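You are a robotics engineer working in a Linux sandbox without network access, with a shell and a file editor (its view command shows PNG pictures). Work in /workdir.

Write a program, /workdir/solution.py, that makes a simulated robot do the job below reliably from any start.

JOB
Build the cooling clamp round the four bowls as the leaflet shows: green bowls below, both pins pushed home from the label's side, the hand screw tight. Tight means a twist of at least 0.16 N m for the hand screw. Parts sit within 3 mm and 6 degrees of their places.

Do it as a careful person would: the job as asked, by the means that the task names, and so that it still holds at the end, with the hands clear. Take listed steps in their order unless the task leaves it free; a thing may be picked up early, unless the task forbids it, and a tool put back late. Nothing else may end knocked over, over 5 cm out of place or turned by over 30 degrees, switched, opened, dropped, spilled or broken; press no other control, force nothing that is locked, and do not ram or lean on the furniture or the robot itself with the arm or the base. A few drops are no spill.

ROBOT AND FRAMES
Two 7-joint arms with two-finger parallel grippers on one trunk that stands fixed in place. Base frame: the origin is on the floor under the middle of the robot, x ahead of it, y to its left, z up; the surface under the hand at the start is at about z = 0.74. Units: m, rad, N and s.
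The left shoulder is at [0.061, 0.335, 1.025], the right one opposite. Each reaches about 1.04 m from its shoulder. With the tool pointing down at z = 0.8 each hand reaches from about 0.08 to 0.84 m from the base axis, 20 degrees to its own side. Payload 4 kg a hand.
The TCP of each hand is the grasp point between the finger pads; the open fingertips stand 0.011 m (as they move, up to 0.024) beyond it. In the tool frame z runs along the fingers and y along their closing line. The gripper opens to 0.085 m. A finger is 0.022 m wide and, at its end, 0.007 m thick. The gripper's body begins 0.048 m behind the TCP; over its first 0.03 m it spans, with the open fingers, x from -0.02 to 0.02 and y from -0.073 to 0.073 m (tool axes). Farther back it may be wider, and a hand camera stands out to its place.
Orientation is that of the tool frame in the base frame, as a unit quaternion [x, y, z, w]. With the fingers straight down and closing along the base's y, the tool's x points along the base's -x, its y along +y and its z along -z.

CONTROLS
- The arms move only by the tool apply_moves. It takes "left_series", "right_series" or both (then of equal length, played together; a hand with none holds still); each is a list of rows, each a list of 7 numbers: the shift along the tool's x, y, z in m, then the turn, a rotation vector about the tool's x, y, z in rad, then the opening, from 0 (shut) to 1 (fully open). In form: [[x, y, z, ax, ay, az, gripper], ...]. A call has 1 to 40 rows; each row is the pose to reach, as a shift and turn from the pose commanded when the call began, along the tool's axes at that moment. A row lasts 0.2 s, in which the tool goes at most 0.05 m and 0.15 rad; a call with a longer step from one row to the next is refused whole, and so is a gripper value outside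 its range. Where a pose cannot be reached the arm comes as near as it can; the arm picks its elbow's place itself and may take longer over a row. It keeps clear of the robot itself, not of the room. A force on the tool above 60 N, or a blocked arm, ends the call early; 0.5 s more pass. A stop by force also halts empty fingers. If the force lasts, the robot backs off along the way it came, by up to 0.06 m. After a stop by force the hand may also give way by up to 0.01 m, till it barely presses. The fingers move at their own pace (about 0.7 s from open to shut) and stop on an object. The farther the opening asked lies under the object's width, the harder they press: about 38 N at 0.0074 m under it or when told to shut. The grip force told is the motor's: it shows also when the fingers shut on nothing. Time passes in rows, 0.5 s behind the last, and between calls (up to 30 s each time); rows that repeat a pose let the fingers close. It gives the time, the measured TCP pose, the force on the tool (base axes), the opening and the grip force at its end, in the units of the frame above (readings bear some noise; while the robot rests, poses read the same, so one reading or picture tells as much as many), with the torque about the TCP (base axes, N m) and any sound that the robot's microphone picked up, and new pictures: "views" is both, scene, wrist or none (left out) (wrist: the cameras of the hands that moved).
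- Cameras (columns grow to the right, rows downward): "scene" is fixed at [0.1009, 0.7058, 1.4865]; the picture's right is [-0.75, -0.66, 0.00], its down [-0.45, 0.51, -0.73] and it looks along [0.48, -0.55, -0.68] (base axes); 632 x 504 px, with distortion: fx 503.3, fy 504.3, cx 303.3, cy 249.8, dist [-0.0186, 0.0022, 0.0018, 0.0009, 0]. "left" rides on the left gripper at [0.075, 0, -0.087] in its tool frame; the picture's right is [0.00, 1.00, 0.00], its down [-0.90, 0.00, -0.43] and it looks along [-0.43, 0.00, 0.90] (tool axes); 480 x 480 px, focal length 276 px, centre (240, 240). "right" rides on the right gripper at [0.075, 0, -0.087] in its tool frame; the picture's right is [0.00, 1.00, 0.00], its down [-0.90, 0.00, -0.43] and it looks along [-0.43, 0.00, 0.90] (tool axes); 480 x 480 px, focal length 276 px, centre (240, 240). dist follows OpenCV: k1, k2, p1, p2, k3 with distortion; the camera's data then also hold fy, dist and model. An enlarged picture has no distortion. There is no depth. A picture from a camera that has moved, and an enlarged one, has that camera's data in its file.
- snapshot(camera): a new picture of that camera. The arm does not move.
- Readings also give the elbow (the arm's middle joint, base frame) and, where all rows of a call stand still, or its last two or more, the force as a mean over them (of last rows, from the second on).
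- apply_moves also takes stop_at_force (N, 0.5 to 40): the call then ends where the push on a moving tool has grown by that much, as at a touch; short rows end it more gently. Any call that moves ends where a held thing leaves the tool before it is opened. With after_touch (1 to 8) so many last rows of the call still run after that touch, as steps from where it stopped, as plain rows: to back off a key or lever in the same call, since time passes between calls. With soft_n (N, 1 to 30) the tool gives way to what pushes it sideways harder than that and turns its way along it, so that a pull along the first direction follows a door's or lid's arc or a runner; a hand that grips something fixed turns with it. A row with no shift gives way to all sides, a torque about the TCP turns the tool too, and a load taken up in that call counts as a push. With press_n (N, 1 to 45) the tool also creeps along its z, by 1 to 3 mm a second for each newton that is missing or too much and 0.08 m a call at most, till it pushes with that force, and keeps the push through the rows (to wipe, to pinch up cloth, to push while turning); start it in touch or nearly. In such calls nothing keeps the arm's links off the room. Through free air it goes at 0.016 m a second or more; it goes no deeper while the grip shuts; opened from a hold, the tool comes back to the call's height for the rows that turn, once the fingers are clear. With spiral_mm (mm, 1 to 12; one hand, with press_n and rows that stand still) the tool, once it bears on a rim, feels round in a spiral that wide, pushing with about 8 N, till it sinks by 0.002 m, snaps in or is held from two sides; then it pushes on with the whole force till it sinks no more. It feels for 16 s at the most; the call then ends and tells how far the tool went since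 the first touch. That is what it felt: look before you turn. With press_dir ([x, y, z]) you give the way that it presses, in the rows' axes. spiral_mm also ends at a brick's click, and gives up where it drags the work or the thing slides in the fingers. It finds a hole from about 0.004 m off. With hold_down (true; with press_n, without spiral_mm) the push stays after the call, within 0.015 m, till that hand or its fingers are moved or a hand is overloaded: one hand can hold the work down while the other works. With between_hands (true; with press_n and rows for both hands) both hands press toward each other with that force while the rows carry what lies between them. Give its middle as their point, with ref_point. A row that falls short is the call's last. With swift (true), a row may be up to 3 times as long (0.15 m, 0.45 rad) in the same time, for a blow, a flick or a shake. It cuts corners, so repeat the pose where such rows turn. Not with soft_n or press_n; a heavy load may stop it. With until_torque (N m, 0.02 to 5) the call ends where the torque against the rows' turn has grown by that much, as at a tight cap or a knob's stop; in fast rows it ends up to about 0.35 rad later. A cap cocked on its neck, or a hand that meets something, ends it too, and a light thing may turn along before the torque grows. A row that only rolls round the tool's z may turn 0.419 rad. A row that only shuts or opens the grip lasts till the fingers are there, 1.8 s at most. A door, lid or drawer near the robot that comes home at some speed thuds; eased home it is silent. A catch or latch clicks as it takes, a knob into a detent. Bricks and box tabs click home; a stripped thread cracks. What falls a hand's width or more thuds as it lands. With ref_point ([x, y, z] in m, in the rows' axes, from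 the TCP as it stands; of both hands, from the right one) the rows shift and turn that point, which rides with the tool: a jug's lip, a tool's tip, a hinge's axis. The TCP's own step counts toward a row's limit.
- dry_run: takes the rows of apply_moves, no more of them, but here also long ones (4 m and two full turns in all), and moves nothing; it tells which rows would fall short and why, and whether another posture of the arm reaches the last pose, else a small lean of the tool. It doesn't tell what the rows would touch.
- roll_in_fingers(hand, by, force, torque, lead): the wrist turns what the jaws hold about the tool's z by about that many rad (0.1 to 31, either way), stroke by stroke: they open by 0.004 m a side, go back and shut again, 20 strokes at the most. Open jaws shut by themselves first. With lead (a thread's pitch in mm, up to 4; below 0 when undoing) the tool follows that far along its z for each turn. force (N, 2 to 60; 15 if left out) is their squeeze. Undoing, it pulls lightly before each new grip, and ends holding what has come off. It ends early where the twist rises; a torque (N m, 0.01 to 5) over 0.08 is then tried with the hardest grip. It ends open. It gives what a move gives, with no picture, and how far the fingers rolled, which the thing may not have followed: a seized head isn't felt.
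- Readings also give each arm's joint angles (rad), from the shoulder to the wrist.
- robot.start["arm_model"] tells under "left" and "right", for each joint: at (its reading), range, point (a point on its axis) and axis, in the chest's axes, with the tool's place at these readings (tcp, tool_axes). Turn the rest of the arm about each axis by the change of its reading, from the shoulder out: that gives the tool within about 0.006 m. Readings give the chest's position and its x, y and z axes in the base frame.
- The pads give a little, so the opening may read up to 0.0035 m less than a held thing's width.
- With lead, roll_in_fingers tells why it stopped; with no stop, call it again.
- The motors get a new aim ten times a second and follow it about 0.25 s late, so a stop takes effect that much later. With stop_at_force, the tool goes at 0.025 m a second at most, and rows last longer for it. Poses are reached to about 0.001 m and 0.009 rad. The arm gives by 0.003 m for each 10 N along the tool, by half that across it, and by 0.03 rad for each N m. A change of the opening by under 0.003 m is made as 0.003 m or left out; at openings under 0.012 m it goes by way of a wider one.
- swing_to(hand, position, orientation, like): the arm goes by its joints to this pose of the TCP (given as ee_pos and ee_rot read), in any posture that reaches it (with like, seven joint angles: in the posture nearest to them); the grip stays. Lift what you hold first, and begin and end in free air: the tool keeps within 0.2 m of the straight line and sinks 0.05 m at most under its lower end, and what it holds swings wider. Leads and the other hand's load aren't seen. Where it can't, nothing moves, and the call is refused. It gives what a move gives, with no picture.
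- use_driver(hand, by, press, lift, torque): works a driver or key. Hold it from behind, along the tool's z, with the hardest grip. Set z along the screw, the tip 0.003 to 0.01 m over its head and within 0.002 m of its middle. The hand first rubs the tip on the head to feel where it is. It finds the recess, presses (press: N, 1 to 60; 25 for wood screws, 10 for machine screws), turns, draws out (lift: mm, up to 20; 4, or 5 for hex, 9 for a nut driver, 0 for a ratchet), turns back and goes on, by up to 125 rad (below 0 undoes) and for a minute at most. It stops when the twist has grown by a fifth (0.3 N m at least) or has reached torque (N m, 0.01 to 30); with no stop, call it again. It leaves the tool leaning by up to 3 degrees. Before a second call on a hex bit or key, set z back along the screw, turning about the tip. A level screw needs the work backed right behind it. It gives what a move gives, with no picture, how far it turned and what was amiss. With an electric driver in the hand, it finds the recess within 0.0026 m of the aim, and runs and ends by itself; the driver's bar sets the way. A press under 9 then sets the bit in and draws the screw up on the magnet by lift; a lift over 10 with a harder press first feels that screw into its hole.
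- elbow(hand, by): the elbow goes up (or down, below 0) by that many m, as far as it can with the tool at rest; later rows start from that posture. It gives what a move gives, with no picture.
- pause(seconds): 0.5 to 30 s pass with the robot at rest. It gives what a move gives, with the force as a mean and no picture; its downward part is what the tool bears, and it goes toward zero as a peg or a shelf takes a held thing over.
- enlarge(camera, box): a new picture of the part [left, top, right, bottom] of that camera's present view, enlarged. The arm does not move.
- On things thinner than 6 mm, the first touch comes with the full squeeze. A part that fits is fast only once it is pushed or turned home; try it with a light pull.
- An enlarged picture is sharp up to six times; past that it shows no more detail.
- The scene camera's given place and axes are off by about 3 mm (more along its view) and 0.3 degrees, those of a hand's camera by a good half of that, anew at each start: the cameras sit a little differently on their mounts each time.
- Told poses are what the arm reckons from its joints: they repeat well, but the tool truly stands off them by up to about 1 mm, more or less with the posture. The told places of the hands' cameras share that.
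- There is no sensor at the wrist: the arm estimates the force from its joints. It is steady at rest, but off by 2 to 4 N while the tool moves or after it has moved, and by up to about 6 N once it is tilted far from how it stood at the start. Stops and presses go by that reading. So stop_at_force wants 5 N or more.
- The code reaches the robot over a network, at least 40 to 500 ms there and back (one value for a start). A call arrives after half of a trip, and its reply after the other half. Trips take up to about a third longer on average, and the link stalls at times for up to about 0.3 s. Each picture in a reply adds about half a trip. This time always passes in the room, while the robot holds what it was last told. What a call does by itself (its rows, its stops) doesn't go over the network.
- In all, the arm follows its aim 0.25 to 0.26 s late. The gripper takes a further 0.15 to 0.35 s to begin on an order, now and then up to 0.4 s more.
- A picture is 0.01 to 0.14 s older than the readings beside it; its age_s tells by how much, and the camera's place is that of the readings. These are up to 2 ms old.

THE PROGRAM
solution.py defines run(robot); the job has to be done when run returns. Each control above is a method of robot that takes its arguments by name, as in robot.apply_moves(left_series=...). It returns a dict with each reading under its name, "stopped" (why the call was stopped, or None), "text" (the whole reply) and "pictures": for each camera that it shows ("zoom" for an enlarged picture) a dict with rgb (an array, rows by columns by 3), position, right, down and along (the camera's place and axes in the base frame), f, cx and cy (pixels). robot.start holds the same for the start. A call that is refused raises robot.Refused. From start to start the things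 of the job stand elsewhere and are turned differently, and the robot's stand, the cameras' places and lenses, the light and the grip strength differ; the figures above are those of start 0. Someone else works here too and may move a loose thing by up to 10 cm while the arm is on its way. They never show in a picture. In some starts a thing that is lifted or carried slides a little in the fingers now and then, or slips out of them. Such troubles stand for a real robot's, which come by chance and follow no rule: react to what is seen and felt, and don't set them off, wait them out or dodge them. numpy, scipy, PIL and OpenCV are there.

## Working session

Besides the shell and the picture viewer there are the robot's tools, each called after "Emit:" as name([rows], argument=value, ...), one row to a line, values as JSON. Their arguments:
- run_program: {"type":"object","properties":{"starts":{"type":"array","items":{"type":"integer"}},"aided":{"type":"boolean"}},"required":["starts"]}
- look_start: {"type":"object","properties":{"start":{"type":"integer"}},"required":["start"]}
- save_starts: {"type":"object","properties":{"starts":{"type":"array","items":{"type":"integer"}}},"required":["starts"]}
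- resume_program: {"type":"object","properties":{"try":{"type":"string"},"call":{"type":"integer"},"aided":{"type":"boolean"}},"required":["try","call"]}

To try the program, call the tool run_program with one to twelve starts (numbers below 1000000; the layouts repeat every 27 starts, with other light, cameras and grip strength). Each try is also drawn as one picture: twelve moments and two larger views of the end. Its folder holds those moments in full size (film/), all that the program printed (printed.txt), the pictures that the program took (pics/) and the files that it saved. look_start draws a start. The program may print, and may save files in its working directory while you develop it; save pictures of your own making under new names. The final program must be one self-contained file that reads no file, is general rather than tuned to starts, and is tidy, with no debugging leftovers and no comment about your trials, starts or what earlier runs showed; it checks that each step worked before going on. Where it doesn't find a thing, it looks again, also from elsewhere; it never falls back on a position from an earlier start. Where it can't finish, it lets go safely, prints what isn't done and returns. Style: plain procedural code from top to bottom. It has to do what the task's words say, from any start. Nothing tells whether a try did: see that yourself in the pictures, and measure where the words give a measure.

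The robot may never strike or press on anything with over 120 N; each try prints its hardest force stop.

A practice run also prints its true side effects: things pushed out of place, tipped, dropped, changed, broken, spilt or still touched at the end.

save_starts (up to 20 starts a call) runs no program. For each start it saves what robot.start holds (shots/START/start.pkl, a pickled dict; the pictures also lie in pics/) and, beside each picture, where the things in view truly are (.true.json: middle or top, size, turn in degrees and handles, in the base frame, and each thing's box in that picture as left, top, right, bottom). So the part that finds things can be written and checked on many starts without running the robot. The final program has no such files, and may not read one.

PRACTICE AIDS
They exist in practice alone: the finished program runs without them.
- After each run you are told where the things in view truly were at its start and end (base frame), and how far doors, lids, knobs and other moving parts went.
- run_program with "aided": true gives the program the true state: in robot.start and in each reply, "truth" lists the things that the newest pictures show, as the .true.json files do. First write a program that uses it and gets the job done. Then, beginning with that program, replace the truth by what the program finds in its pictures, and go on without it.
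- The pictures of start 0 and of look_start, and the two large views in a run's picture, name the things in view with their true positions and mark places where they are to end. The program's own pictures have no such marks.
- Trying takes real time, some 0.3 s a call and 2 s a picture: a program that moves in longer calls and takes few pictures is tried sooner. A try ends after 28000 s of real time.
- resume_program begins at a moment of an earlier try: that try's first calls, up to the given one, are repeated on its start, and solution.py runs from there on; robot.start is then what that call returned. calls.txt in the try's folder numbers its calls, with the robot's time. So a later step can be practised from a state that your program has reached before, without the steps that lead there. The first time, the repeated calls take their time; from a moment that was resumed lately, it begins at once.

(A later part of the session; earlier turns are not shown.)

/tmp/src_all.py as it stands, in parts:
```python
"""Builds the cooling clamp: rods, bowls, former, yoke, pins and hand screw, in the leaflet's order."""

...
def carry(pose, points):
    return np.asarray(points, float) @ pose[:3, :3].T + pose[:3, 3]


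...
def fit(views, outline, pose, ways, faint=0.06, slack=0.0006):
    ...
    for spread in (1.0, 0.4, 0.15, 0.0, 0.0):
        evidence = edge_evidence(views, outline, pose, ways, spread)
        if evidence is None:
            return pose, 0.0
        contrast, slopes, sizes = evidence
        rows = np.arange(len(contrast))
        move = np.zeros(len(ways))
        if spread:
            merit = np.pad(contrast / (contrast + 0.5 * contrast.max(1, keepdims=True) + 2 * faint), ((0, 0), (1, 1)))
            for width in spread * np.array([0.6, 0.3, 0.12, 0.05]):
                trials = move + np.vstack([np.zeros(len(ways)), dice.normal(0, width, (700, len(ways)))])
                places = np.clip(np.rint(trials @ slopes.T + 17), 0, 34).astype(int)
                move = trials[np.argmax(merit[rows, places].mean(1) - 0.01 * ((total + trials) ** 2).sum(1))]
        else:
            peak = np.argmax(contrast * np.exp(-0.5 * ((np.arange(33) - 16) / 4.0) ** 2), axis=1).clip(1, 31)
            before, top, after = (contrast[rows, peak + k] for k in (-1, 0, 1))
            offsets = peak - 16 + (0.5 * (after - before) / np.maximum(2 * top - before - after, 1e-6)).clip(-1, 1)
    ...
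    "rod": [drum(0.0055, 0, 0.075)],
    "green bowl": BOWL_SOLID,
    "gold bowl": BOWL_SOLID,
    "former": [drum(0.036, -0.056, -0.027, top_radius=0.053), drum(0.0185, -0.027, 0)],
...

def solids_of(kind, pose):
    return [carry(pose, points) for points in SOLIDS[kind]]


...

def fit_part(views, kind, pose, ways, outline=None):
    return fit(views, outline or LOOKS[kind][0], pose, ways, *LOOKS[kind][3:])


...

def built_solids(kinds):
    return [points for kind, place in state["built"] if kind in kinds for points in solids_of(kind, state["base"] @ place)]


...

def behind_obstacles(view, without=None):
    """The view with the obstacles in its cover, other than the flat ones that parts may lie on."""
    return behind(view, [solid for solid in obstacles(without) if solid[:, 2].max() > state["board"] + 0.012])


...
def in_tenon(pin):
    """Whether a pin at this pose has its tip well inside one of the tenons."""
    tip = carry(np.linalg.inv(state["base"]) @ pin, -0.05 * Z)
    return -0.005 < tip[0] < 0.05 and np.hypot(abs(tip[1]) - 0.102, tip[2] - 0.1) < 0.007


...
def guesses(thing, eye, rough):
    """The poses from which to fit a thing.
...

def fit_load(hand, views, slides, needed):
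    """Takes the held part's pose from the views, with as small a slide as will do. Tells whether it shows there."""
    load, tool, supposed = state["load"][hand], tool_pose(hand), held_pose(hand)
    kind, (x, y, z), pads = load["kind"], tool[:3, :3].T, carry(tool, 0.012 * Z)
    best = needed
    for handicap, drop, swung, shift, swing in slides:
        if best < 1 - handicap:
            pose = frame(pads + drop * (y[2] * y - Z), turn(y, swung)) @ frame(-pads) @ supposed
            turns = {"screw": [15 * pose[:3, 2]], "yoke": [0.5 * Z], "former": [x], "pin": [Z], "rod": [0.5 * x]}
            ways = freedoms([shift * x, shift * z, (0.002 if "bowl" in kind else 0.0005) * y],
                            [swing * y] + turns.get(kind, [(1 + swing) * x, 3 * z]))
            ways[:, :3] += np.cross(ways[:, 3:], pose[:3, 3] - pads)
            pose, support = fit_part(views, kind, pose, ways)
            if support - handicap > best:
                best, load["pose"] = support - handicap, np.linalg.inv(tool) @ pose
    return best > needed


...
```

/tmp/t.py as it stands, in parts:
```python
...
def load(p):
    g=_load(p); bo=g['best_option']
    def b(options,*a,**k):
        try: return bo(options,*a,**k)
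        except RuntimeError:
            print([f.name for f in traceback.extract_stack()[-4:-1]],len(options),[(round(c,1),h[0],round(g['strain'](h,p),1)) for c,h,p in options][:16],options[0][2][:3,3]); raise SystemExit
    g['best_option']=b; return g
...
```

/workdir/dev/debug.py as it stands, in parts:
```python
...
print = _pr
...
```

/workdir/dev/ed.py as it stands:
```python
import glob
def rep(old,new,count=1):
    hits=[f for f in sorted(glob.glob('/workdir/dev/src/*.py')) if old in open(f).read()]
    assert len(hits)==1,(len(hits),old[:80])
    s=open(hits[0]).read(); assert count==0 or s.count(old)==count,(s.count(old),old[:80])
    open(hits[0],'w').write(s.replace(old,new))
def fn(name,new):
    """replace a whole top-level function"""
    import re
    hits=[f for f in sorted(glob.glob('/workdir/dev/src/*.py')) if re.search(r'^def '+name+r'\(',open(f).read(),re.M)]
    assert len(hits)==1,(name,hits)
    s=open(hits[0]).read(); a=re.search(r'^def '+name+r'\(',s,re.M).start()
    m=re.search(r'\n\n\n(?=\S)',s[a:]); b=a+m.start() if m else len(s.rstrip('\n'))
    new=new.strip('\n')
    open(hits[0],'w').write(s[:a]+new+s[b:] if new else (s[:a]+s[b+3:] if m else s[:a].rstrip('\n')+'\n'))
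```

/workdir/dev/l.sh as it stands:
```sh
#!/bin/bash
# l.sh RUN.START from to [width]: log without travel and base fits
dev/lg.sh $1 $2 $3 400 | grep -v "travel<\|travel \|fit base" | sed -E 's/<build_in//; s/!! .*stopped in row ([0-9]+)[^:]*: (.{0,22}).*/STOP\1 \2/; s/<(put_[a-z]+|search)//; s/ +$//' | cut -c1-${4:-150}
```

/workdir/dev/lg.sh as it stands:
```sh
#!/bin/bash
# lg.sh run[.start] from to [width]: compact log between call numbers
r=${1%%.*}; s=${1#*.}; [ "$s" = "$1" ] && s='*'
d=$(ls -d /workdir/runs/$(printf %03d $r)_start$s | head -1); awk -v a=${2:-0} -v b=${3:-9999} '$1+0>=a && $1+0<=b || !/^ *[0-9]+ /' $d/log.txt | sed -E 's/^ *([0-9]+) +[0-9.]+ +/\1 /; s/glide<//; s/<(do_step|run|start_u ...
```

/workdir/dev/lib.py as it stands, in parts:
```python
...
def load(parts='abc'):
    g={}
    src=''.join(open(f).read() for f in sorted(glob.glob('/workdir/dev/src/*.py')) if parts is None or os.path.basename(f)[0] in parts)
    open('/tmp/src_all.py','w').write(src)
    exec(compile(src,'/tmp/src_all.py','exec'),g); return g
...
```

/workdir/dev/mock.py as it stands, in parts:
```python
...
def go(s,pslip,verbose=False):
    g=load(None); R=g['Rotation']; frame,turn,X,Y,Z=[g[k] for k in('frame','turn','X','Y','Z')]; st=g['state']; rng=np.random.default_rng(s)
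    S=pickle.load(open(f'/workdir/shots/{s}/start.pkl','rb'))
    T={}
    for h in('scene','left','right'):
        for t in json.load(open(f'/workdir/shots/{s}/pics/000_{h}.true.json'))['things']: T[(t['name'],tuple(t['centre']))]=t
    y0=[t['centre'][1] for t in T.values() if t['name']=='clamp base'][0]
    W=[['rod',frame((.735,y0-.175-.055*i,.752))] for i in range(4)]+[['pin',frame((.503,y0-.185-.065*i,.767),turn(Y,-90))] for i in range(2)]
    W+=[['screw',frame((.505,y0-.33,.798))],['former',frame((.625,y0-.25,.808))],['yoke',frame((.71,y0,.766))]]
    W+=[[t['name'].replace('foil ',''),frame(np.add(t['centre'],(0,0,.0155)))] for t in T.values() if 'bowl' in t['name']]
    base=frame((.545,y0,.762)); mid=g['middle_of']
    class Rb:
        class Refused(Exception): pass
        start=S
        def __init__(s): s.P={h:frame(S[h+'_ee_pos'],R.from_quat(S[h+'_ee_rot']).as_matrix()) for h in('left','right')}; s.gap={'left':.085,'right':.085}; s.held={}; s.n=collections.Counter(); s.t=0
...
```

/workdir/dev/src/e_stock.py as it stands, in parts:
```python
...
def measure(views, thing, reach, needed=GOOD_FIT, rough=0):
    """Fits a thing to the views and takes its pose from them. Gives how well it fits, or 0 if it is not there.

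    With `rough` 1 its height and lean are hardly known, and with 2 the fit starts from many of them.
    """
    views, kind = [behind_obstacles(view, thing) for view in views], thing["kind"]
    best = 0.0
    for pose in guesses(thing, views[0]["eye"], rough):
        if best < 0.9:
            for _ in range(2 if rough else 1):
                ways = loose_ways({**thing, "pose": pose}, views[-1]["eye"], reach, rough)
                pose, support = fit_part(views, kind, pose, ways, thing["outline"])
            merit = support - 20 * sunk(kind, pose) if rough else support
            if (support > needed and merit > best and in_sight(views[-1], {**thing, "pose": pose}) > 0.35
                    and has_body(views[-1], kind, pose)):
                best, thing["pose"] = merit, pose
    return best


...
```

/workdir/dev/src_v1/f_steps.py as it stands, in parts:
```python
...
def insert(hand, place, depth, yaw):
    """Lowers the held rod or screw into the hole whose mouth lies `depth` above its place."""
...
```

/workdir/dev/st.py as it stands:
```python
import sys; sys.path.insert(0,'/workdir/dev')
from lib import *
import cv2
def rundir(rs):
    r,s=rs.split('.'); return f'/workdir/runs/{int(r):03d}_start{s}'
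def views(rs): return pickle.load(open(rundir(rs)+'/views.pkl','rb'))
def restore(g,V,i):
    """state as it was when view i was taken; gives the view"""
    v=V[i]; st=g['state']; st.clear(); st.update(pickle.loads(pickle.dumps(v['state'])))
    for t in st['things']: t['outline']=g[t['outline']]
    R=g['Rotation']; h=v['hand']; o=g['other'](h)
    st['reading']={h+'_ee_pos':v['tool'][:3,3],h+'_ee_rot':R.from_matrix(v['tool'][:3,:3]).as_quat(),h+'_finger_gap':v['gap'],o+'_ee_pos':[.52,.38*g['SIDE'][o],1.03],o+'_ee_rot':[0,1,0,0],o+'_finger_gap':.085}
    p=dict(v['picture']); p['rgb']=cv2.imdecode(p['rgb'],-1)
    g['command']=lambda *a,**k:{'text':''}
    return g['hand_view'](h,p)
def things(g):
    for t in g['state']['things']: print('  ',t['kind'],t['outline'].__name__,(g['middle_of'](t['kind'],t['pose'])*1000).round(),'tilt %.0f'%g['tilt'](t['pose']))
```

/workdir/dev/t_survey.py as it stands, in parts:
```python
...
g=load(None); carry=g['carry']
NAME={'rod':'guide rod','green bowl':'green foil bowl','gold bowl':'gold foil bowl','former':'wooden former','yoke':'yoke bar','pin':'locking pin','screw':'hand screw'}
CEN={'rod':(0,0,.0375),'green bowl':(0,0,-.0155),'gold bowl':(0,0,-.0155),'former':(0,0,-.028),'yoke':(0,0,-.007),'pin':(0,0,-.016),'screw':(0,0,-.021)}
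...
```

View /tmp/a.png

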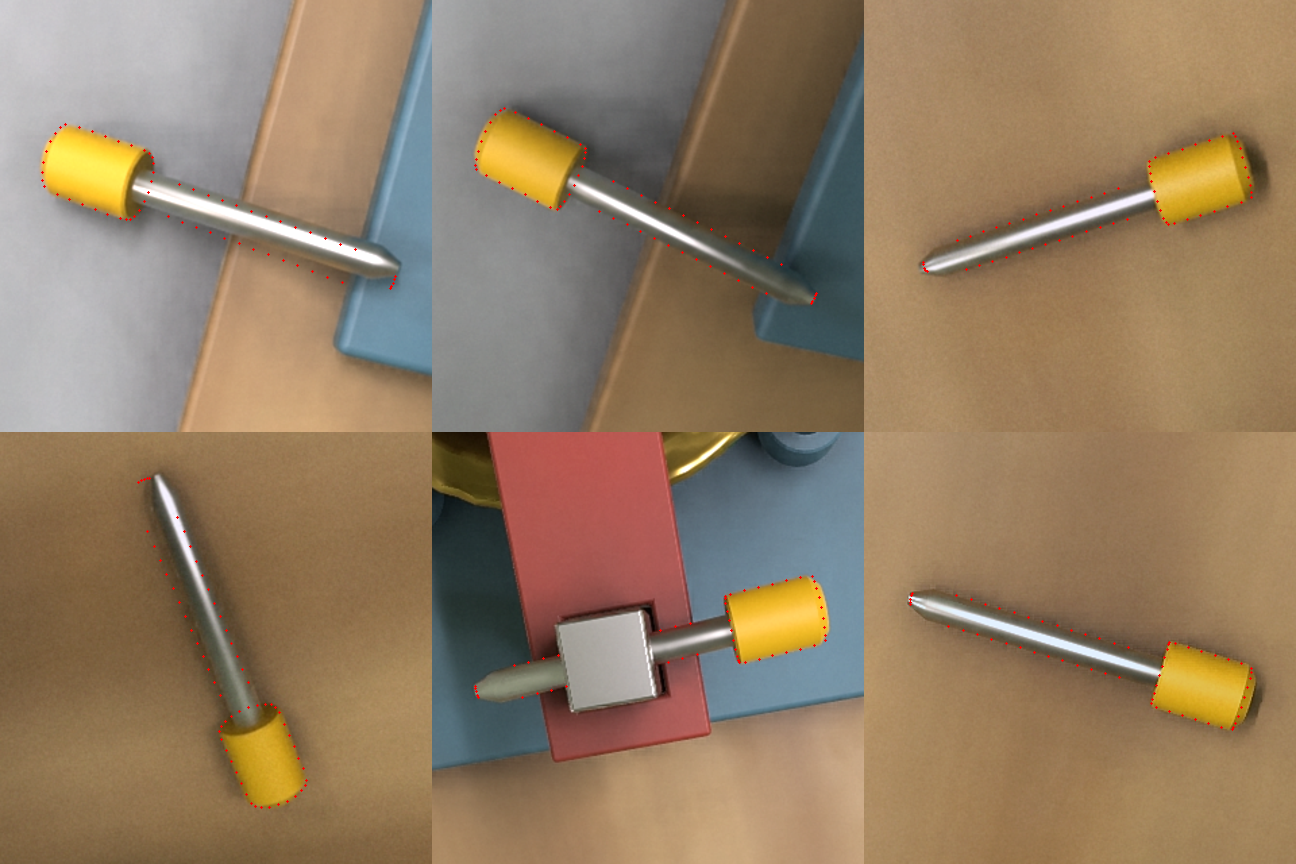

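```bash
cd /workdir; cat > dev/bench_fit.py <<'EOF'
"""re-runs logged fits with variants of the merit; error against truth"""
import sys,time; sys.path.insert(0,'/workdir/dev')
from st import *
import collections
g=load(None); carry=g['carry']; src=open('/tmp/src_all.py').read()
NAME={'base':'clamp base','rod':'guide rod','green bowl':'green foil bowl','gold bowl':'gold foil bowl','former':'wooden former','yoke':'yoke bar','pin':'locking pin','screw':'hand screw'}
CEN={'base':(0,0,.053),'rod':(0,0,.0375),'green bowl':(0,0,-.0155),'gold bowl':(0,0,-.0155),'former':(0,0,-.028),'yoke':(0,0,-.007),'pin':(0,0,-.016),'screw':(0,0,-.021)}
old='merit = np.pad(contrast / (contrast + 0.5 * contrast.max(1, keepdims=True) + 2 * faint), ((0, 0), (1, 1)))'
VAR={'old':old}
for k in (0.2,0.0): VAR['max%.1f'%k]=old.replace('0.5 *','%f *'%k)
VAR['f1']=old.replace('0.5 *','0.1 *').replace('2 * faint','1 * faint')
G={}
for k,v in VAR.items():
    assert old in src; G[k]={}; exec(src.replace(old,v),G[k])
res=collections.defaultdict(list); rng=np.random.default_rng(0)
for d in sorted(glob.glob(sys.argv[1])):
    rs=d.split('/')[1].replace('_start','.').lstrip('0'); V=views(rs)
    for i,r in enumerate(V):
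        done=set()
        for f in r['fits']:
            kind,ol,p0,p1,s,ways,who=f
            if kind not in sys.argv[2].split(',') or kind in done or not r['truth']: continue
            c=carry(p1,CEN[kind]); T=min([t for t in r['truth'] if t['name']==NAME[kind]],key=lambda t:np.linalg.norm(c-t['centre']),default=None)
            if T is None or np.linalg.norm(c-T['centre'])>.006 or (r['picture']['f']<280 and kind!='base'): continue
            if kind=='base' and rng.random()>.15: continue
            done.add(kind); v=restore(g,V,i)
            th=min([t for t in g['state']['things'] if t['kind']==kind],key=lambda t:np.linalg.norm(t['pose'][:3,3]-p1[:3,3]),default=None)
            if th is not None and np.linalg.norm(th['pose'][:3,3]-p1[:3,3])>.02: th=None
            v=g['behind_obstacles'](v,th) if kind!='base' else g['behind'](v,g['solids_of']('base',p1)[1:5]+g['built_solids'](g['SOLIDS']))
            grp=kind+' '+('load' if 'fit_load' in who else 'lying' if kind in('rod','pin') and T['centre'][2]<.764 else '')
            for k in VAR:
                p,s=G[k]['fit_part']([v],kind,p0,ways,G[k][ol]); e=carry(p,CEN[kind])-T['centre']; sight=g['unit'](c-v['eye'])
                res[grp,k].append((s,1000*np.linalg.norm(e-(e@sight)*sight),1000*abs(e@sight)))
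for k in sorted(res):
    a=np.array(res[k]); print(k,len(a),'sup mean %.3f <.7: %.2f'%(a[:,0].mean(),(a[:,0]<.7).mean()),'lat med %.2f p90 %.2f'%tuple(np.percentile(a[:,1],[50,90])),'depth med %.2f p90 %.2f'%tuple(np.percentile(a[:,2],[50,90])))
EOF
python3 dev/bench_fit.py 'runs/02[14]_*' pin > /tmp/o1.txt & python3 dev/bench_fit.py 'runs/024_*' 'rod,former,yoke,screw,base,gold bowl,green bowl' > /tmp/o2.txt; wait; cat /tmp/o1.txt /tmp/o2.txt
```

```text
('pin ', 'f1') 213 sup mean 0.889 <.7: 0.01 lat med 0.91 p90 1.90 depth med 1.95 p90 3.64
('pin ', 'max0.0') 213 sup mean 0.886 <.7: 0.01 lat med 0.91 p90 1.86 depth med 2.01 p90 3.73
('pin ', 'max0.2') 213 sup mean 0.887 <.7: 0.01 lat med 0.88 p90 1.92 depth med 2.02 p90 3.71
('pin ', 'old') 213 sup mean 0.888 <.7: 0.01 lat med 0.86 p90 1.91 depth med 2.05 p90 3.74
('pin load', 'f1') 107 sup mean 0.841 <.7: 0.21 lat med 0.80 p90 1.62 depth med 0.85 p90 2.18
('pin load', 'max0.0') 107 sup mean 0.840 <.7: 0.20 lat med 0.79 p90 1.62 depth med 0.85 p90 2.20
('pin load', 'max0.2') 107 sup mean 0.836 <.7: 0.20 lat med 0.77 p90 1.66 depth med 0.86 p90 2.19
('pin load', 'old') 107 sup mean 0.838 <.7: 0.20 lat med 0.77 p90 1.66 depth med 0.84 p90 2.20
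('pin lying', 'f1') 177 sup mean 0.863 <.7: 0.08 lat med 1.26 p90 2.33 depth med 3.21 p90 8.20
('pin lying', 'max0.0') 177 sup mean 0.862 <.7: 0.07 lat med 1.27 p90 2.38 depth med 3.25 p90 8.31
('pin lying', 'max0.2') 177 sup mean 0.859 <.7: 0.09 lat med 1.29 p90 2.33 depth med 3.18 p90 7.50
('pin lying', 'old') 177 sup mean 0.856 <.7: 0.10 lat med 1.29 p90 2.31 depth med 3.18 p90 8.51
('base ', 'f1') 67 sup mean 0.889 <.7: 0.03 lat med 0.77 p90 1.35 depth med 0.38 p90 1.05
('base ', 'max0.0') 67 sup mean 0.889 <.7: 0.03 lat med 0.77 p90 1.35 depth med 0.39 p90 1.04
('base ', 'max0.2') 67 sup mean 0.889 <.7: 0.03 lat med 0.77 p90 1.34 depth med 0.38 p90 1.03
('base ', 'old') 67 sup mean 0.888 <.7: 0.04 lat med 0.77 p90 1.34 depth med 0.38 p90 1.03
('former ', 'f1') 80 sup mean 0.977 <.7: 0.00 lat med 0.84 p90 1.60 depth med 0.45 p90 1.30
('former ', 'max0.0') 80 sup mean 0.979 <.7: 0.00 lat med 0.85 p90 1.60 depth med 0.45 p90 1.33
('former ', 'max0.2') 80 sup mean 0.978 <.7: 0.00 lat med 0.84 p90 1.59 depth med 0.44 p90 1.32
('former ', 'old') 80 sup mean 0.978 <.7: 0.00 lat med 0.83 p90 1.61 depth med 0.44 p90 1.28
('former load', 'f1') 22 sup mean 0.912 <.7: 0.00 lat med 0.64 p90 1.02 depth med 0.64 p90 0.94
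('former load', 'max0.0') 22 sup mean 0.911 <.7: 0.00 lat med 0.65 p90 1.09 depth med 0.61 p90 0.94
('former load', 'max0.2') 22 sup mean 0.910 <.7: 0.00 lat med 0.64 p90 1.02 depth med 0.64 p90 0.95
('former load', 'old') 22 sup mean 0.908 <.7: 0.00 lat med 0.64 p90 1.02 depth med 0.62 p90 0.95
('gold bowl ', 'f1') 117 sup mean 0.976 <.7: 0.02 lat med 0.92 p90 1.86 depth med 0.62 p90 2.46
('gold bowl ', 'max0.0') 117 sup mean 0.974 <.7: 0.02 lat med 0.91 p90 1.85 depth med 0.67 p90 2.47
('gold bowl ', 'max0.2') 117 sup mean 0.974 <.7: 0.02 lat med 0.91 p90 1.86 depth med 0.67 p90 2.35
('gold bowl ', 'old') 117 sup mean 0.972 <.7: 0.02 lat med 0.89 p90 1.85 depth med 0.67 p90 2.35
('gold bowl load', 'f1') 41 sup mean 0.902 <.7: 0.00 lat med 0.65 p90 1.14 depth med 1.20 p90 1.97
('gold bowl load', 'max0.0') 41 sup mean 0.903 <.7: 0.00 lat med 0.62 p90 1.14 depth med 1.22 p90 1.97
('gold bowl load', 'max0.2') 41 sup mean 0.899 <.7: 0.00 lat med 0.62 p90 1.13 depth med 1.23 p90 1.97
('gold bowl load', 'old') 41 sup mean 0.903 <.7: 0.00 lat med 0.62 p90 1.13 depth med 1.16 p90 1.94
('green bowl ', 'f1') 107 sup mean 0.949 <.7: 0.00 lat med 0.83 p90 1.93 depth med 0.87 p90 2.23
('green bowl ', 'max0.0') 107 sup mean 0.945 <.7: 0.00 lat med 0.79 p90 1.93 depth med 0.88 p90 2.25
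('green bowl ', 'max0.2') 107 sup mean 0.943 <.7: 0.00 lat med 0.83 p90 1.94 depth med 0.89 p90 2.35
('green bowl ', 'old') 107 sup mean 0.946 <.7: 0.00 lat med 0.79 p90 1.94 depth med 0.89 p90 2.25
('green bowl load', 'f1') 40 sup mean 0.945 <.7: 0.00 lat med 0.65 p90 1.38 depth med 1.07 p90 2.09
('green bowl load', 'max0.0') 40 sup mean 0.944 <.7: 0.00 lat med 0.66 p90 1.38 depth med 1.07 p90 2.09
('green bowl load', 'max0.2') 40 sup mean 0.945 <.7: 0.00 lat med 0.66 p90 1.38 depth med 1.07 p90 2.09
('green bowl load', 'old') 40 sup mean 0.946 <.7: 0.00 lat med 0.65 p90 1.38 depth med 1.07 p90 2.09
('rod ', 'f1') 224 sup mean 0.856 <.7: 0.14 lat med 0.89 p90 1.81 depth med 0.73 p90 1.77
('rod ', 'max0.0') 224 sup mean 0.855 <.7: 0.15 lat med 0.88 p90 1.81 depth med 0.73 p90 1.73
('rod ', 'max0.2') 224 sup mean 0.855 <.7: 0.14 lat med 0.88 p90 1.81 depth med 0.73 p90 1.74
('rod ', 'old') 224 sup mean 0.854 <.7: 0.15 lat med 0.88 p90 1.81 depth med 0.71 p90 1.73
('rod load', 'f1') 219 sup mean 0.909 <.7: 0.02 lat med 0.80 p90 2.15 depth med 0.76 p90 2.27
('rod load', 'max0.0') 219 sup mean 0.908 <.7: 0.02 lat med 0.80 p90 2.15 depth med 0.77 p90 2.25
('rod load', 'max0.2') 219 sup mean 0.909 <.7: 0.02 lat med 0.82 p90 2.13 depth med 0.77 p90 2.27
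('rod load', 'old') 219 sup mean 0.908 <.7: 0.02 lat med 0.81 p90 2.12 depth med 0.75 p90 2.28
('rod lying', 'f1') 24 sup mean 0.894 <.7: 0.04 lat med 1.00 p90 1.86 depth med 0.80 p90 3.58
('rod lying', 'max0.0') 24 sup mean 0.887 <.7: 0.04 lat med 1.03 p90 1.87 depth med 0.80 p90 3.58
('rod lying', 'max0.2') 24 sup mean 0.865 <.7: 0.08 lat med 1.10 p90 2.34 depth med 0.88 p90 3.57
('rod lying', 'old') 24 sup mean 0.846 <.7: 0.17 lat med 1.10 p90 2.59 depth med 0.92 p90 3.57
('screw ', 'f1') 62 sup mean 0.930 <.7: 0.00 lat med 0.77 p90 1.70 depth med 1.99 p90 3.36
('screw ', 'max0.0') 62 sup mean 0.930 <.7: 0.00 lat med 0.77 p90 1.70 depth med 1.99 p90 3.36
('screw ', 'max0.2') 62 sup mean 0.931 <.7: 0.00 lat med 0.77 p90 1.70 depth med 1.99 p90 3.37
('screw ', 'old') 62 sup mean 0.931 <.7: 0.00 lat med 0.77 p90 1.70 depth med 1.99 p90 3.37
('screw load', 'f1') 23 sup mean 0.893 <.7: 0.00 lat med 0.81 p90 1.24 depth med 0.74 p90 1.34
('screw load', 'max0.0') 23 sup mean 0.891 <.7: 0.00 lat med 0.81 p90 1.25 depth med 0.74 p90 1.33
('screw load', 'max0.2') 23 sup mean 0.895 <.7: 0.00 lat med 0.81 p90 1.25 depth med 0.74 p90 1.33
('screw load', 'old') 23 sup mean 0.896 <.7: 0.00 lat med 0.81 p90 1.24 depth med 0.74 p90 1.33
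('yoke ', 'f1') 72 sup mean 0.951 <.7: 0.01 lat med 0.80 p90 1.67 depth med 0.41 p90 0.93
('yoke ', 'max0.0') 72 sup mean 0.951 <.7: 0.01 lat med 0.80 p90 1.67 depth med 0.39 p90 0.94
('yoke ', 'max0.2') 72 sup mean 0.952 <.7: 0.01 lat med 0.80 p90 1.67 depth med 0.40 p90 0.93
('yoke ', 'old') 72 sup mean 0.951 <.7: 0.01 lat med 0.80 p90 1.67 depth med 0.40 p90 0.97
```

```bash
cd /workdir; cat > /tmp/e1.py <<'EOF'
import sys; sys.path.insert(0,'/workdir/dev')
from ed import *
rep('contrast / (contrast + 0.5 * contrast.max(1, keepdims=True) + 2 * faint)','contrast / (contrast + 0.1 * contrast.max(1, keepdims=True) + faint)')
rep('''    best = 0.0
    for pose in guesses(thing, views[0]["eye"], rough):''','''    best, rough = 0.0, rough * (kind != "pin" or not in_tenon(thing["pose"]))
    for pose in guesses(thing, views[0]["eye"], rough):''')
EOF
python3 /tmp/e1.py; python3 /tmp/t1.py | grep "pin\|rod" | awk '{print}' | cut -c1-110 > /tmp/o1.txt & python3 dev/bench_col.py 2>&1 | tail -5; wait; cat /tmp/o1.txt
```

```text
3381
21.1 25 rod True True flat [0.94 0.69 0.68] tilt 90 [-1.2 -0.2 -0.5] (757, 90) 2.2s
21.1 35 rod True True flat [0.93 0.84 0.88] tilt 90 [-0.7 -0.4 -0.5] (757, 90) 2.2s
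21.1 90 rod True True  [0.87 0.49 0.77] tilt 99 [-0.5 -0.9 -0.2] (762, 99) 3.3s
21.1 108 rod True True flat [0.92 0.93 0.89] tilt 90 [ 0.3 -0.2 -0.9] (757, 90) 2.4s
21.10 130 pin True True flat [0.8  0.89 0.86] tilt 86 [ 2.2 -0.9  0. ] (757, 4) 3.7s
21.10 140 pin True True flat [0.94 0.86 0.9 ] tilt 86 [ 1.7 -0.4  0. ] (757, 4) 2.5s
21.10 146 pin True True flat [0.92 0.91 0.9 ] tilt 86 [ 1.5 -1.1  0.1] (757, 4) 1.7s
21.10 152 pin True True  [0.93 0.79 0.87] tilt 94 [ 1.9 -0.3  3.4] (757, 4) 2.5s
21.12 154 pin True True flat [0.87 0.72 0.79] tilt 86 [-1.  -0.9 -0.3] (757, 4) 3.4s
21.13 141 pin True True flat [0.84 0.8  0.81] tilt 86 [ 1.   0.2 -0.7] (757, 4) 3.3s
21.13 147 pin True True flat [0.85 0.79 0.84] tilt 86 [ 1.4  0.2 -0.7] (757, 4) 3.3s
21.13 157 pin True True  [0.92 0.74 0.83] tilt 86 [ 1.5  0.  -0.8] (757, 4) 3.3s
21.15 45 rod True True flat [0.91 0.76 0.82] tilt 90 [ 2.1  0.1 -0.9] (757, 90) 2.8s
21.16 123 pin True True flat [0.9  0.92 0.91] tilt 86 [-0.7  0.3 -0.5] (745, 26) 0.5s
21.16 142 pin True True flat [0.92 0.9  0.89] tilt 85 [-0.6  0.4  0.2] (757, 4) 2.4s
21.16 154 pin True True flat [0.87 0.84 0.86] tilt 86 [-0.3  0.6 -0.1] (757, 4) 3.2s
21.16 160 pin True True flat [0.87 0.92 0.77] tilt 86 [-0.2  0.  -0.3] (757, 4) 3.2s
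21.16 164 pin True True flat [0.84 0.79 0.82] tilt 86 [0.2 0.1 0. ] (757, 4) 3.2s
21.16 170 pin True True flat [0.92 0.85 0.87] tilt 86 [-0.9  0.9 -0.1] (757, 4) 2.3s
21.16 176 pin True True flat [0.83 0.9  0.9 ] tilt 86 [-0.4  0.1 -0. ] (757, 4) 3.3s
21.16 182 pin True True flat [0.9  0.89 0.9 ] tilt 86 [-1.8  0.2  0.5] (757, 4) 0.4s
21.16 188 pin True True flat [0.92 0.93 0.91] tilt 85 [-0.5  0.9 -0.4] (757, 4) 0.6s
21.18 154 pin True True flat [0.94 0.9  0.9 ] tilt 86 [ 0.1  0.6 -0.1] (757, 4) 1.8s
21.18 164 pin True True flat [0.83 0.83 0.82] tilt 86 [-0.3  0.6  0.5] (757, 4) 3.8s
21.18 174 pin True True flat [0.83 0.82 0.84] tilt 86 [-0.3  0.8  0.4] (757, 4) 3.4s
21.18 180 pin True True flat [0.88 0.85 0.85] tilt 86 [-0.2  0.5 -0. ] (757, 4) 3.4s
21.18 186 pin True True flat [0.7  0.72 0.79] tilt 86 [-0.1 -1.2 -0. ] (757, 4) 3.5s
21.18 192 pin True True  [0.92 0.   0.68] tilt 84 [-0.4 -1.4  0. ] (757, 4) 2.9s
21.18 196 pin True True  [0.54 0.72 0.87] tilt 85 [-0.4 -0.1 -0.6] (757, 4) 3.4s
21.18 202 pin True True flat [0.81 0.8  0.86] tilt 86 [-0.4  0.2  0.4] (757, 4) 3.7s
21.2 40 rod False False  [0.76 0.   0.  ] tilt 101 [-111.7   45.   -12.3] (799, 0) 3.3s
21.2 118 rod True True flat [0.9 0.9 0.9] tilt 90 [ 1.  -0.1 -1.7] (757, 90) 2.1s
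21.2 122 rod True True  [0.76 0.85] tilt 0 [-0.1  0.2 -0.3] (789, 0) 0.2s
21.2 132 rod False False  [0.67 0.  ] tilt 9 [-82.  321.2  -1.1] (799, 0) 0.2s
21.2 136 rod True True  [0.98 0.89] tilt 0 [-0.2  0.3 -0.5] (789, 0) 0.2s
21.8 150 pin True True  [0.9 0.  0.9] tilt 93 [-0.5  1.7  0.1] (767, 0) 0.3s
21.8 169 pin True True flat [0.86 0.84 0.85] tilt 86 [-0.4  0.5  0.3] (757, 4) 3.8s
21.8 192 pin False False  [0.83 0.   0.  ] tilt 56 [ -4.6   1.1 -24.6] (862, 1) 3.1s
21.8 199 pin False False  [0.65 0.   0.  ] tilt 107 [-48.1   3.5  -3.8] (863, 1) 3.4s
21.8 210 pin True True  [0.82 0.   0.82] tilt 89 [ 0.4  1.1 -0.9] (863, 1) 0.4s
21.8 224 pin False False  [0.83 0.   0.  ] tilt 57 [ -5.    1.5 -24.8] (862, 1) 3.0s
21.8 231 pin True True  [0.84 0.   0.9 ] tilt 87 [ 0.2 -0.   1.8] (863, 2) 0.4s
21.8 243 pin True True  [0.94 0.   0.89] tilt 91 [ 0.3  1.1 -0.9] (862, 1) 0.3s
24.19 32 rod True True  [0.95 0.67 0.77] tilt 91 [-0.5 -0.8  0.1] (757, 90) 2.5s
24.19 91 rod True True flat [0.86 0.91 0.89] tilt 90 [ 1.6 -0.4 -0.4] (757, 90) 3.1s
24.19 149 rod True True flat [0.86 0.88 0.8 ] tilt 90 [-0.5 -0.9 -0.4] (757, 90) 3.2s
24.21 137 pin True True flat [0.64 0.9  0.9 ] tilt 86 [ 0.4  0.1 -0.2] (745, 137) 3.5s
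24.23 33 rod True True  [0.88 0.   0.88] tilt 103 [0.6 1.1 0.1] (764, 78) 3.0s
24.23 44 rod True True  [0.9  0.   0.73] tilt 89 [ 1.2 -2.  -0.7] (757, 90) 3.0s
24.23 99 rod True True flat [0.89 0.79 0.84] tilt 90 [ 0.8  0.9 -0.8] (757, 90) 3.0s
24.23 154 rod True True flat [0.76 0.84 0.76] tilt 90 [ 1.1  0.7 -1.2] (757, 90) 3.1s
24.24 152 pin True True  [0.87 0.   0.81] tilt 110 [-0.9  0.3 -0.2] (757, 20) 3.4s
24.24 180 pin True True  [0.64 0.   0.79] tilt 110 [-0.6  0.1 -0.2] (757, 20) 3.5s
24.24 232 pin True True  [0.76 0.   0.78] tilt 111 [-0.7  0.4  0.1] (757, 20) 3.5s
24.24 241 pin True True  [0.82 0.   0.87] tilt 111 [-0.7  0.4  0.2] (757, 20) 3.4s
24.41 122 pin True True  [0.88 0.   0.88] tilt 93 [0.7 0.4 0.4] (767, 0) 3.6s
```

```bash
cd /workdir; grep -n "PRINT\|INJECT" runs/024_start20/log.txt | cut -c1-120; dev/l.sh 24.24 268 312 170 | grep -v "take_stock" | head -40; dev/l.sh 24.20 288 400 170 | grep -v "take_stock\|fit_load" | head -70
```

```text
148:153  228.7 INJECT drop .2
152:156  233.8 PRINT Trying again: the green bowl has slipped out of the fingers.
371:317  485.1 PRINT Trying again: the fingers did not get hold of the former.
392:339  519.6 PRINT Trying again: the former has slipped out of the fingers.
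437:382  579.8 PRINT The former is not quite in its place.
691:567  874.3 INJECT drop .2
695:570  879.1 PRINT Trying again: the screw has slipped out of the fingers.
930:634 1164.2 PRINT The clamp is built and the hand screw is tight.
268 fit gold bowl measure<inspect v [90] sup 0.92 moved [-0.4 -0.8 1.9] 1.4deg tilt 1.4 err [-0.8 0.8 0.1] truth [545 29 794] y111 t4
268 ===== result bowl 4 True
268 ===== former
273 fit former measure v [93] sup 1.00 moved [0.2 0.1 -0.2] tilt 0.4 err [-0.7 1.2 -2] truth [625 -220 780] y-90 t0
278 fit former measure<fetch v [95] sup 0.94 moved [0.1 -0.4 1.8] 0.6deg tilt 0.2 err [-0.4 0.6 -0.2] truth [625 -220 780] y-90 t0
278 fit former measure<fetch v [94, 95] sup 0.94 moved [-0 0.1 0] 0.1deg tilt 0.3 err [-0.5 0.6 -0.2] truth [625 -220 780] y-90 t0
279 R fetch 4 [615.9 -218.8 844.9] yaw 0 F [-1.7 2.4 -0.8] gap 60.5/0
280 R settle<fetch 2 [618.3 -219.7 837.3] yaw 0 F [-3.5 1.8 0.6] gap 60.5/0
281 R settle<fetch 2 [617.8 -219.2 837.4] yaw -0 F [-3.7 2.2 0.5] gap 60.5/0
282 R fetch 10 [624.4 -219.1 805.5] yaw 0 F [-1.1 1.9 -1] gap 60.5/0
283 R set_gap<fetch 4 [624.3 -219.1 805.5] yaw 0 F [-1.1 1.9 -1] gap 0/17
284 R set_gap<fetch 4 [624.4 -219.1 805.5] yaw 0 F [-1 1.9 -1] gap 60.9/0
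285 R fetch 5 [614.6 -219.1 854.5] yaw 0 F [-1.1 2.9 0.1] gap 60.5/0
285 PRINT Trying again: the fingers did not get hold of the former.
292 fit former measure<survey v [99] sup 0.96 moved [0.2 0 0.1] 0.3deg tilt 0.4 err [-0.5 0.6 -1] truth [602 -303 780] y-89 t0
292 fit former measure<survey v [99] sup 0.96 moved [0 0 0.1] tilt 0.4 err [-0.5 0.7 -0.9] truth [602 -303 780] y-89 t0
295 fit former measure<survey v [99, 100] sup 0.97 moved [0.1 0.2 0.7] 0.2deg tilt 0.4 err [-0.3 0.8 -0.1] truth [602 -303 780] y-89 t0
295 fit former measure<survey v [99, 100] sup 0.97 moved [0 0 0] tilt 0.4 err [-0.3 0.8 -0.1] truth [602 -303 780] y-89 t0
300 fit former measure<fetch v [102] sup 0.95 moved [0.4 -0.1 -0.3] 0.5deg tilt 0.4 err [0.2 0.4 -0.4] truth [602 -303 780] y-89 t0
300 fit former measure<fetch v [101, 102] sup 0.94 moved [-0.1 -0.2 0.2] 0.2deg tilt 0.2 err [0.1 0.3 -0.2] truth [602 -303 780] y-89 t0
301 R fetch 4 [593.5 -302.7 845.3] yaw 0 F [-1.6 3.2 -0.9] gap 60.5/0
302 R settle<fetch 2 [595.4 -302.7 836.3] yaw -0 F [0.1 3.3 -1.6] gap 60.5/0
303 R settle<fetch 2 [595.1 -302.2 837.6] yaw 0 F [-0.1 3.6 -1] gap 60.5/0
304 R fetch 10 [601.7 -302.5 805.3] yaw -0 F [-3.5 3.4 -1.7] gap 60.5/0
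305 R set_gap<fetch 4 [602.5 -303.3 807.4] yaw -0 F [-3.4 3.1 3.6] gap 35.9/21
306 R lift 7 [601.4 -302.3 846.4] yaw -0 F [-2.1 3.6 -1.1] gap 25.2/0  STOP7 the held thing left th
307 INJECT drop .9
310 PRINT Trying again: the former has slipped out of the fingers.
288 L lower 12 [484 66.7 831.2] yaw 100 F [-1.4 -0.3 2.1] gap 9.2/21
289 L set_gap<let_go 4 [484 66.6 831.2] yaw 100 F [-1.5 -0.3 2.5] gap 22.8/0
290 L let_go 6 [449.6 60.3 851.1] yaw 100 F [-0.4 1 2] gap 22.8/0
291 L put_bowl 2 [450 60.1 875.9] yaw 100 F [-0.9 -0.6 2.9] gap 22.8/0
292 dry ['left hand would fall short: row 2, 3 (row 2: joint 6, 7 at its end (1 is at the shoulder); short by 0.003 m and 0.017 rad; another posture of the arm reaches th
293 dry ['left hand would fall short: row 1, 2, 3 (row 1: joint 7 at its end (1 is at the shoulder); short by 0.005 m and 0.035 rad; another posture of the arm reaches th
294 dry ['left hand would fall short: row 2, 3, 4, 5 (row 2: joint 7 at its end (1 is at the shoulder); short by 0.035 m and 0.419 rad; another posture of the arm reaches
295 dry ['left hand would fall short: row 2, 3, 4, 5, 6 (row 2: joint 7 at its end (1 is at the shoulder); short by 0.026 m and 0.401 rad; another posture of the arm reac
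301 fit gold bowl measure<inspect v [94] sup 0.99 moved [-1.8 -0.4 0.7] 2.4deg tilt 2.4 err [-0.7 -0.5 -0.5] truth [542 80 793] y8 t1
301 ===== result bowl 4 True
301 ===== former
305 fit former measure v [96] sup 1.00 moved [-0.2 0.1 -0.3] 0.1deg tilt 0.2 err [-0.4 0.1 -1.5] truth [625 -170 780] y-90 t0
310 fit former measure<fetch v [98] sup 0.95 moved [-0.1 1.1 1.6] 0.6deg tilt 0.4 err [-0.3 1 0.1] truth [625 -170 780] y-90 t0
310 fit former measure<fetch v [97, 98] sup 0.97 moved [-0.2 -0.1 -0.2] 0.2deg tilt 0.4 err [-0.5 0.9 -0] truth [625 -170 780] y-90 t0
311 R fetch 4 [615.6 -169.6 845.6] yaw 0 F [-0.3 1.8 -1.4] gap 60.4/0
312 R settle<fetch 2 [617.9 -169.2 836.8] yaw 0 F [-0.7 0.6 -1] gap 60.4/0
313 R settle<fetch 2 [617.6 -168.4 837.8] yaw 0 F [-1.3 0.8 -2.5] gap 60.4/0
314 R fetch 10 [624.6 -168.4 805.9] yaw 0 F [-0.3 1 0.1] gap 60.4/0
315 R set_gap<fetch 4 [624.8 -168.7 805.3] yaw 0 F [0.5 0.5 0.7] gap 0/18
316 R set_gap<fetch 4 [624.8 -168.7 805.2] yaw 0 F [0.3 0.6 0.9] gap 60.4/0
317 R fetch 5 [613.4 -169.6 855.4] yaw 0 F [-1.4 -0.2 -0.6] gap 60.4/0
317 PRINT Trying again: the fingers did not get hold of the former.
323 fit former measure<survey v [101] sup 0.97 moved [-0.1 0.2 -0] 0.2deg tilt 0.2 err [-0.7 0.6 0.2] truth [619 -254 780] y-90 t0
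323 fit former measure<survey v [101] sup 0.97 moved [-0 0 0] tilt 0.2 err [-0.7 0.6 0.2] truth [619 -254 780] y-90 t0
326 fit former measure<survey v [101, 102] sup 0.99 moved [-0 0.1 0.3] 0.2deg tilt 0.3 err [-0.6 0.6 0.5] truth [619 -254 780] y-90 t0
326 fit former measure<survey v [101, 102] sup 0.99 moved [0 -0 -0] tilt 0.3 err [-0.6 0.6 0.5] truth [619 -254 780] y-90 t0
331 fit former measure<fetch v [104] sup 1.00 moved [0.2 0.3 -0.5] 0.3deg tilt 0.6 err [-0.3 0.8 -0] truth [619 -254 780] y-90 t0
331 fit former measure<fetch v [103, 104] sup 0.97 moved [0 -0.1 0] 0.1deg tilt 0.5 err [-0.3 0.7 0] truth [619 -254 780] y-90 t0
332 R fetch 4 [609.1 -253.3 844.4] yaw -0 F [-0.3 0.9 0.3] gap 60.4/0
333 R settle<fetch 2 [612.7 -252.8 837.4] yaw -0 F [-2.5 -0.7 -0.3] gap 60.4/0
334 R settle<fetch 2 [611.8 -253.3 837.2] yaw 0 F [0.2 0.6 -0.2] gap 60.4/0
335 R fetch 9 [617.9 -253.1 806.3] yaw -0 F [-1.9 0.1 -1.6] gap 60.4/0
336 R set_gap<fetch 4 [618.6 -253.2 808.1] yaw -0 F [-2.2 1 2.6] gap 36/21
337 R lift 7 [617.7 -253.1 846.8] yaw -0 F [-1.9 0.7 -0.4] gap 25.1/0  STOP7 the held thing left th
339 PRINT Trying again: the former has slipped out of the fingers.
345 fit former measure<survey v [107] sup 0.95 moved [-0.5 0.9 -0] 0.6deg tilt 0.6 err [-1 -0.3 -0.2] truth [615 -246 780] y-89 t0
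345 fit former measure<survey v [107] sup 0.94 moved [-0 0 -0] tilt 0.6 err [-1 -0.4 -0.3] truth [615 -246 780] y-89 t0
348 fit former measure<survey v [107, 108] sup 0.97 moved [0.1 0.1 0.3] 0.3deg tilt 0.3 err [-0.9 -0.1 0.1] truth [615 -246 780] y-89 t0
348 fit former measure<survey v [107, 108] sup 0.98 moved [0 0 -0] 0.1deg tilt 0.3 err [-0.9 -0.1 0.1] truth [615 -246 780] y-89 t0
353 fit former measure<fetch v [110] sup 0.96 moved [0.4 0.2 -0.1] 0.4deg tilt 0.7 err [-0.4 0.1 -0] truth [615 -246 780] y-89 t0
353 fit former measure<fetch v [109, 110] sup 0.96 moved [0 0.1 -0] 0.1deg tilt 0.6 err [-0.4 0.2 -0.1] truth [615 -246 780] y-89 t0
354 R fetch 4 [604.8 -245 845.3] yaw 0 F [0.4 0.9 0.3] gap 60.4/0
355 R settle<fetch 2 [607.5 -246.4 836.7] yaw -0 F [-1.1 0 0.5] gap 60.4/0
356 R settle<fetch 2 [607.3 -245.7 837.4] yaw 0 F [-2 0.4 -0.4] gap 60.4/0
357 R fetch 10 [614.7 -245.5 806.1] yaw 0 F [-0.5 -1.7 0.2] gap 60.4/0
358 R set_gap<fetch 4 [614.8 -245.1 807.9] yaw 0 F [0.5 -0.2 1.6] gap 36/21
359 R lift 7 [615.2 -245.4 845.7] yaw 0 F [-0.4 0.8 -2.4] gap 36/21
364 R settle 3 [545.9 80.2 865.3] yaw 0 F [-0.7 1.5 -1.2] gap 35.6/21
365 R settle 2 [545.1 81.1 865] yaw -0 F [-1.3 0.6 -0.6] gap 35.6/22
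367 R settle 2 [545.3 79.5 860.8] yaw -1 F [-1.2 0 -0.8] gap 35.6/21
368 R settle 2 [545.3 80.6 861.1] yaw 0 F [-1.3 -2 -1.1] gap 35.6/21
369 R lower 19 [546.1 81.5 834.6] yaw -1 F [-3.2 0 9.3] gap 35.6/22
370 R settle 2 [545.7 80.4 835] yaw -0 F [-1.3 0.8 5.1] gap 35.6/22
371 R settle 2 [544.8 79.9 835.5] yaw -1 F [-0.8 1 2.1] gap 35.6/21
372 fit gold bowl stack_offset v [114] sup 0.93 moved [-3.2 -1.3 -1] 0.1deg tilt 0.1 err [-0.6 0.1 -0.1] truth [542 79 791] y8 t0
373 R put_former 6 [547.4 81.1 836.2] yaw -1 F [-2 -0.4 0.3] gap 35.6/22
374 fit gold bowl stack_offset v [115] sup 0.86 moved [-0.3 -0.3 -0.4] 0.1deg tilt 0.1 err [-0.9 0.3 -0.3] truth [545 80 792] y8 t0
375 R settle 2 [545.4 80.4 837.6] yaw -1 F [-2.4 1.2 -2.6] gap 35.6/22
376 R settle 2 [544.6 80.4 838.6] yaw -1 F [-1.3 1.6 -1.3] gap 35.6/21
377 R set_gap<let_go 4 [544.8 80.5 838.7] yaw -1 F [-0.9 2 0.3] gap 50.2/0
378 R let_go 6 [545.3 80.8 878.8] yaw -1 F [-2.1 1 -0.6] gap 50.2/0
382 fit former measure<inspect v [117] sup 1.00 moved [-0.1 -0 -0.6] 0.4deg tilt 0.4 err [-0.9 0.5 -0.6] truth [545 80 808] y-83 t0
382 fit gold bowl stack_offset<stack_centred v [117] sup 1.00 moved [-2.8 -0.2 0.3] 0.1deg tilt 0.1 err [-0.4 0.2 -0.8] truth [542 80 793] y8 t0
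382 PRINT The former is not quite in its place.
387 fit former measure<fetch v [119] sup 0.97 moved [-0.2 -0.1 0.7] 0.4deg tilt 0.2 err [-0.9 0.3 0.1] truth [545 80 808] y-83 t0
387 fit former measure<fetch v [118, 119] sup 0.98 moved [0.1 0.1 0.1] 0.1deg tilt 0.2 err [-0.9 0.4 0.2] truth [545 80 808] y-83 t0
388 R fetch 4 [535.4 82.3 874.1] yaw -15 F [-2.2 0.1 -0.8] gap 60.1/0
389 R settle<fetch 2 [537.7 81 864.7] yaw -15 F [-0.9 -0.9 1.6] gap 60.1/0
390 R settle<fetch 2 [537.7 82.7 866.3] yaw -15 F [-1.1 -0.3 -0.5] gap 60.1/0
391 R fetch 10 [543.6 80.2 833.8] yaw -15 F [-1.9 0.3 1.5] gap 60.1/0
```

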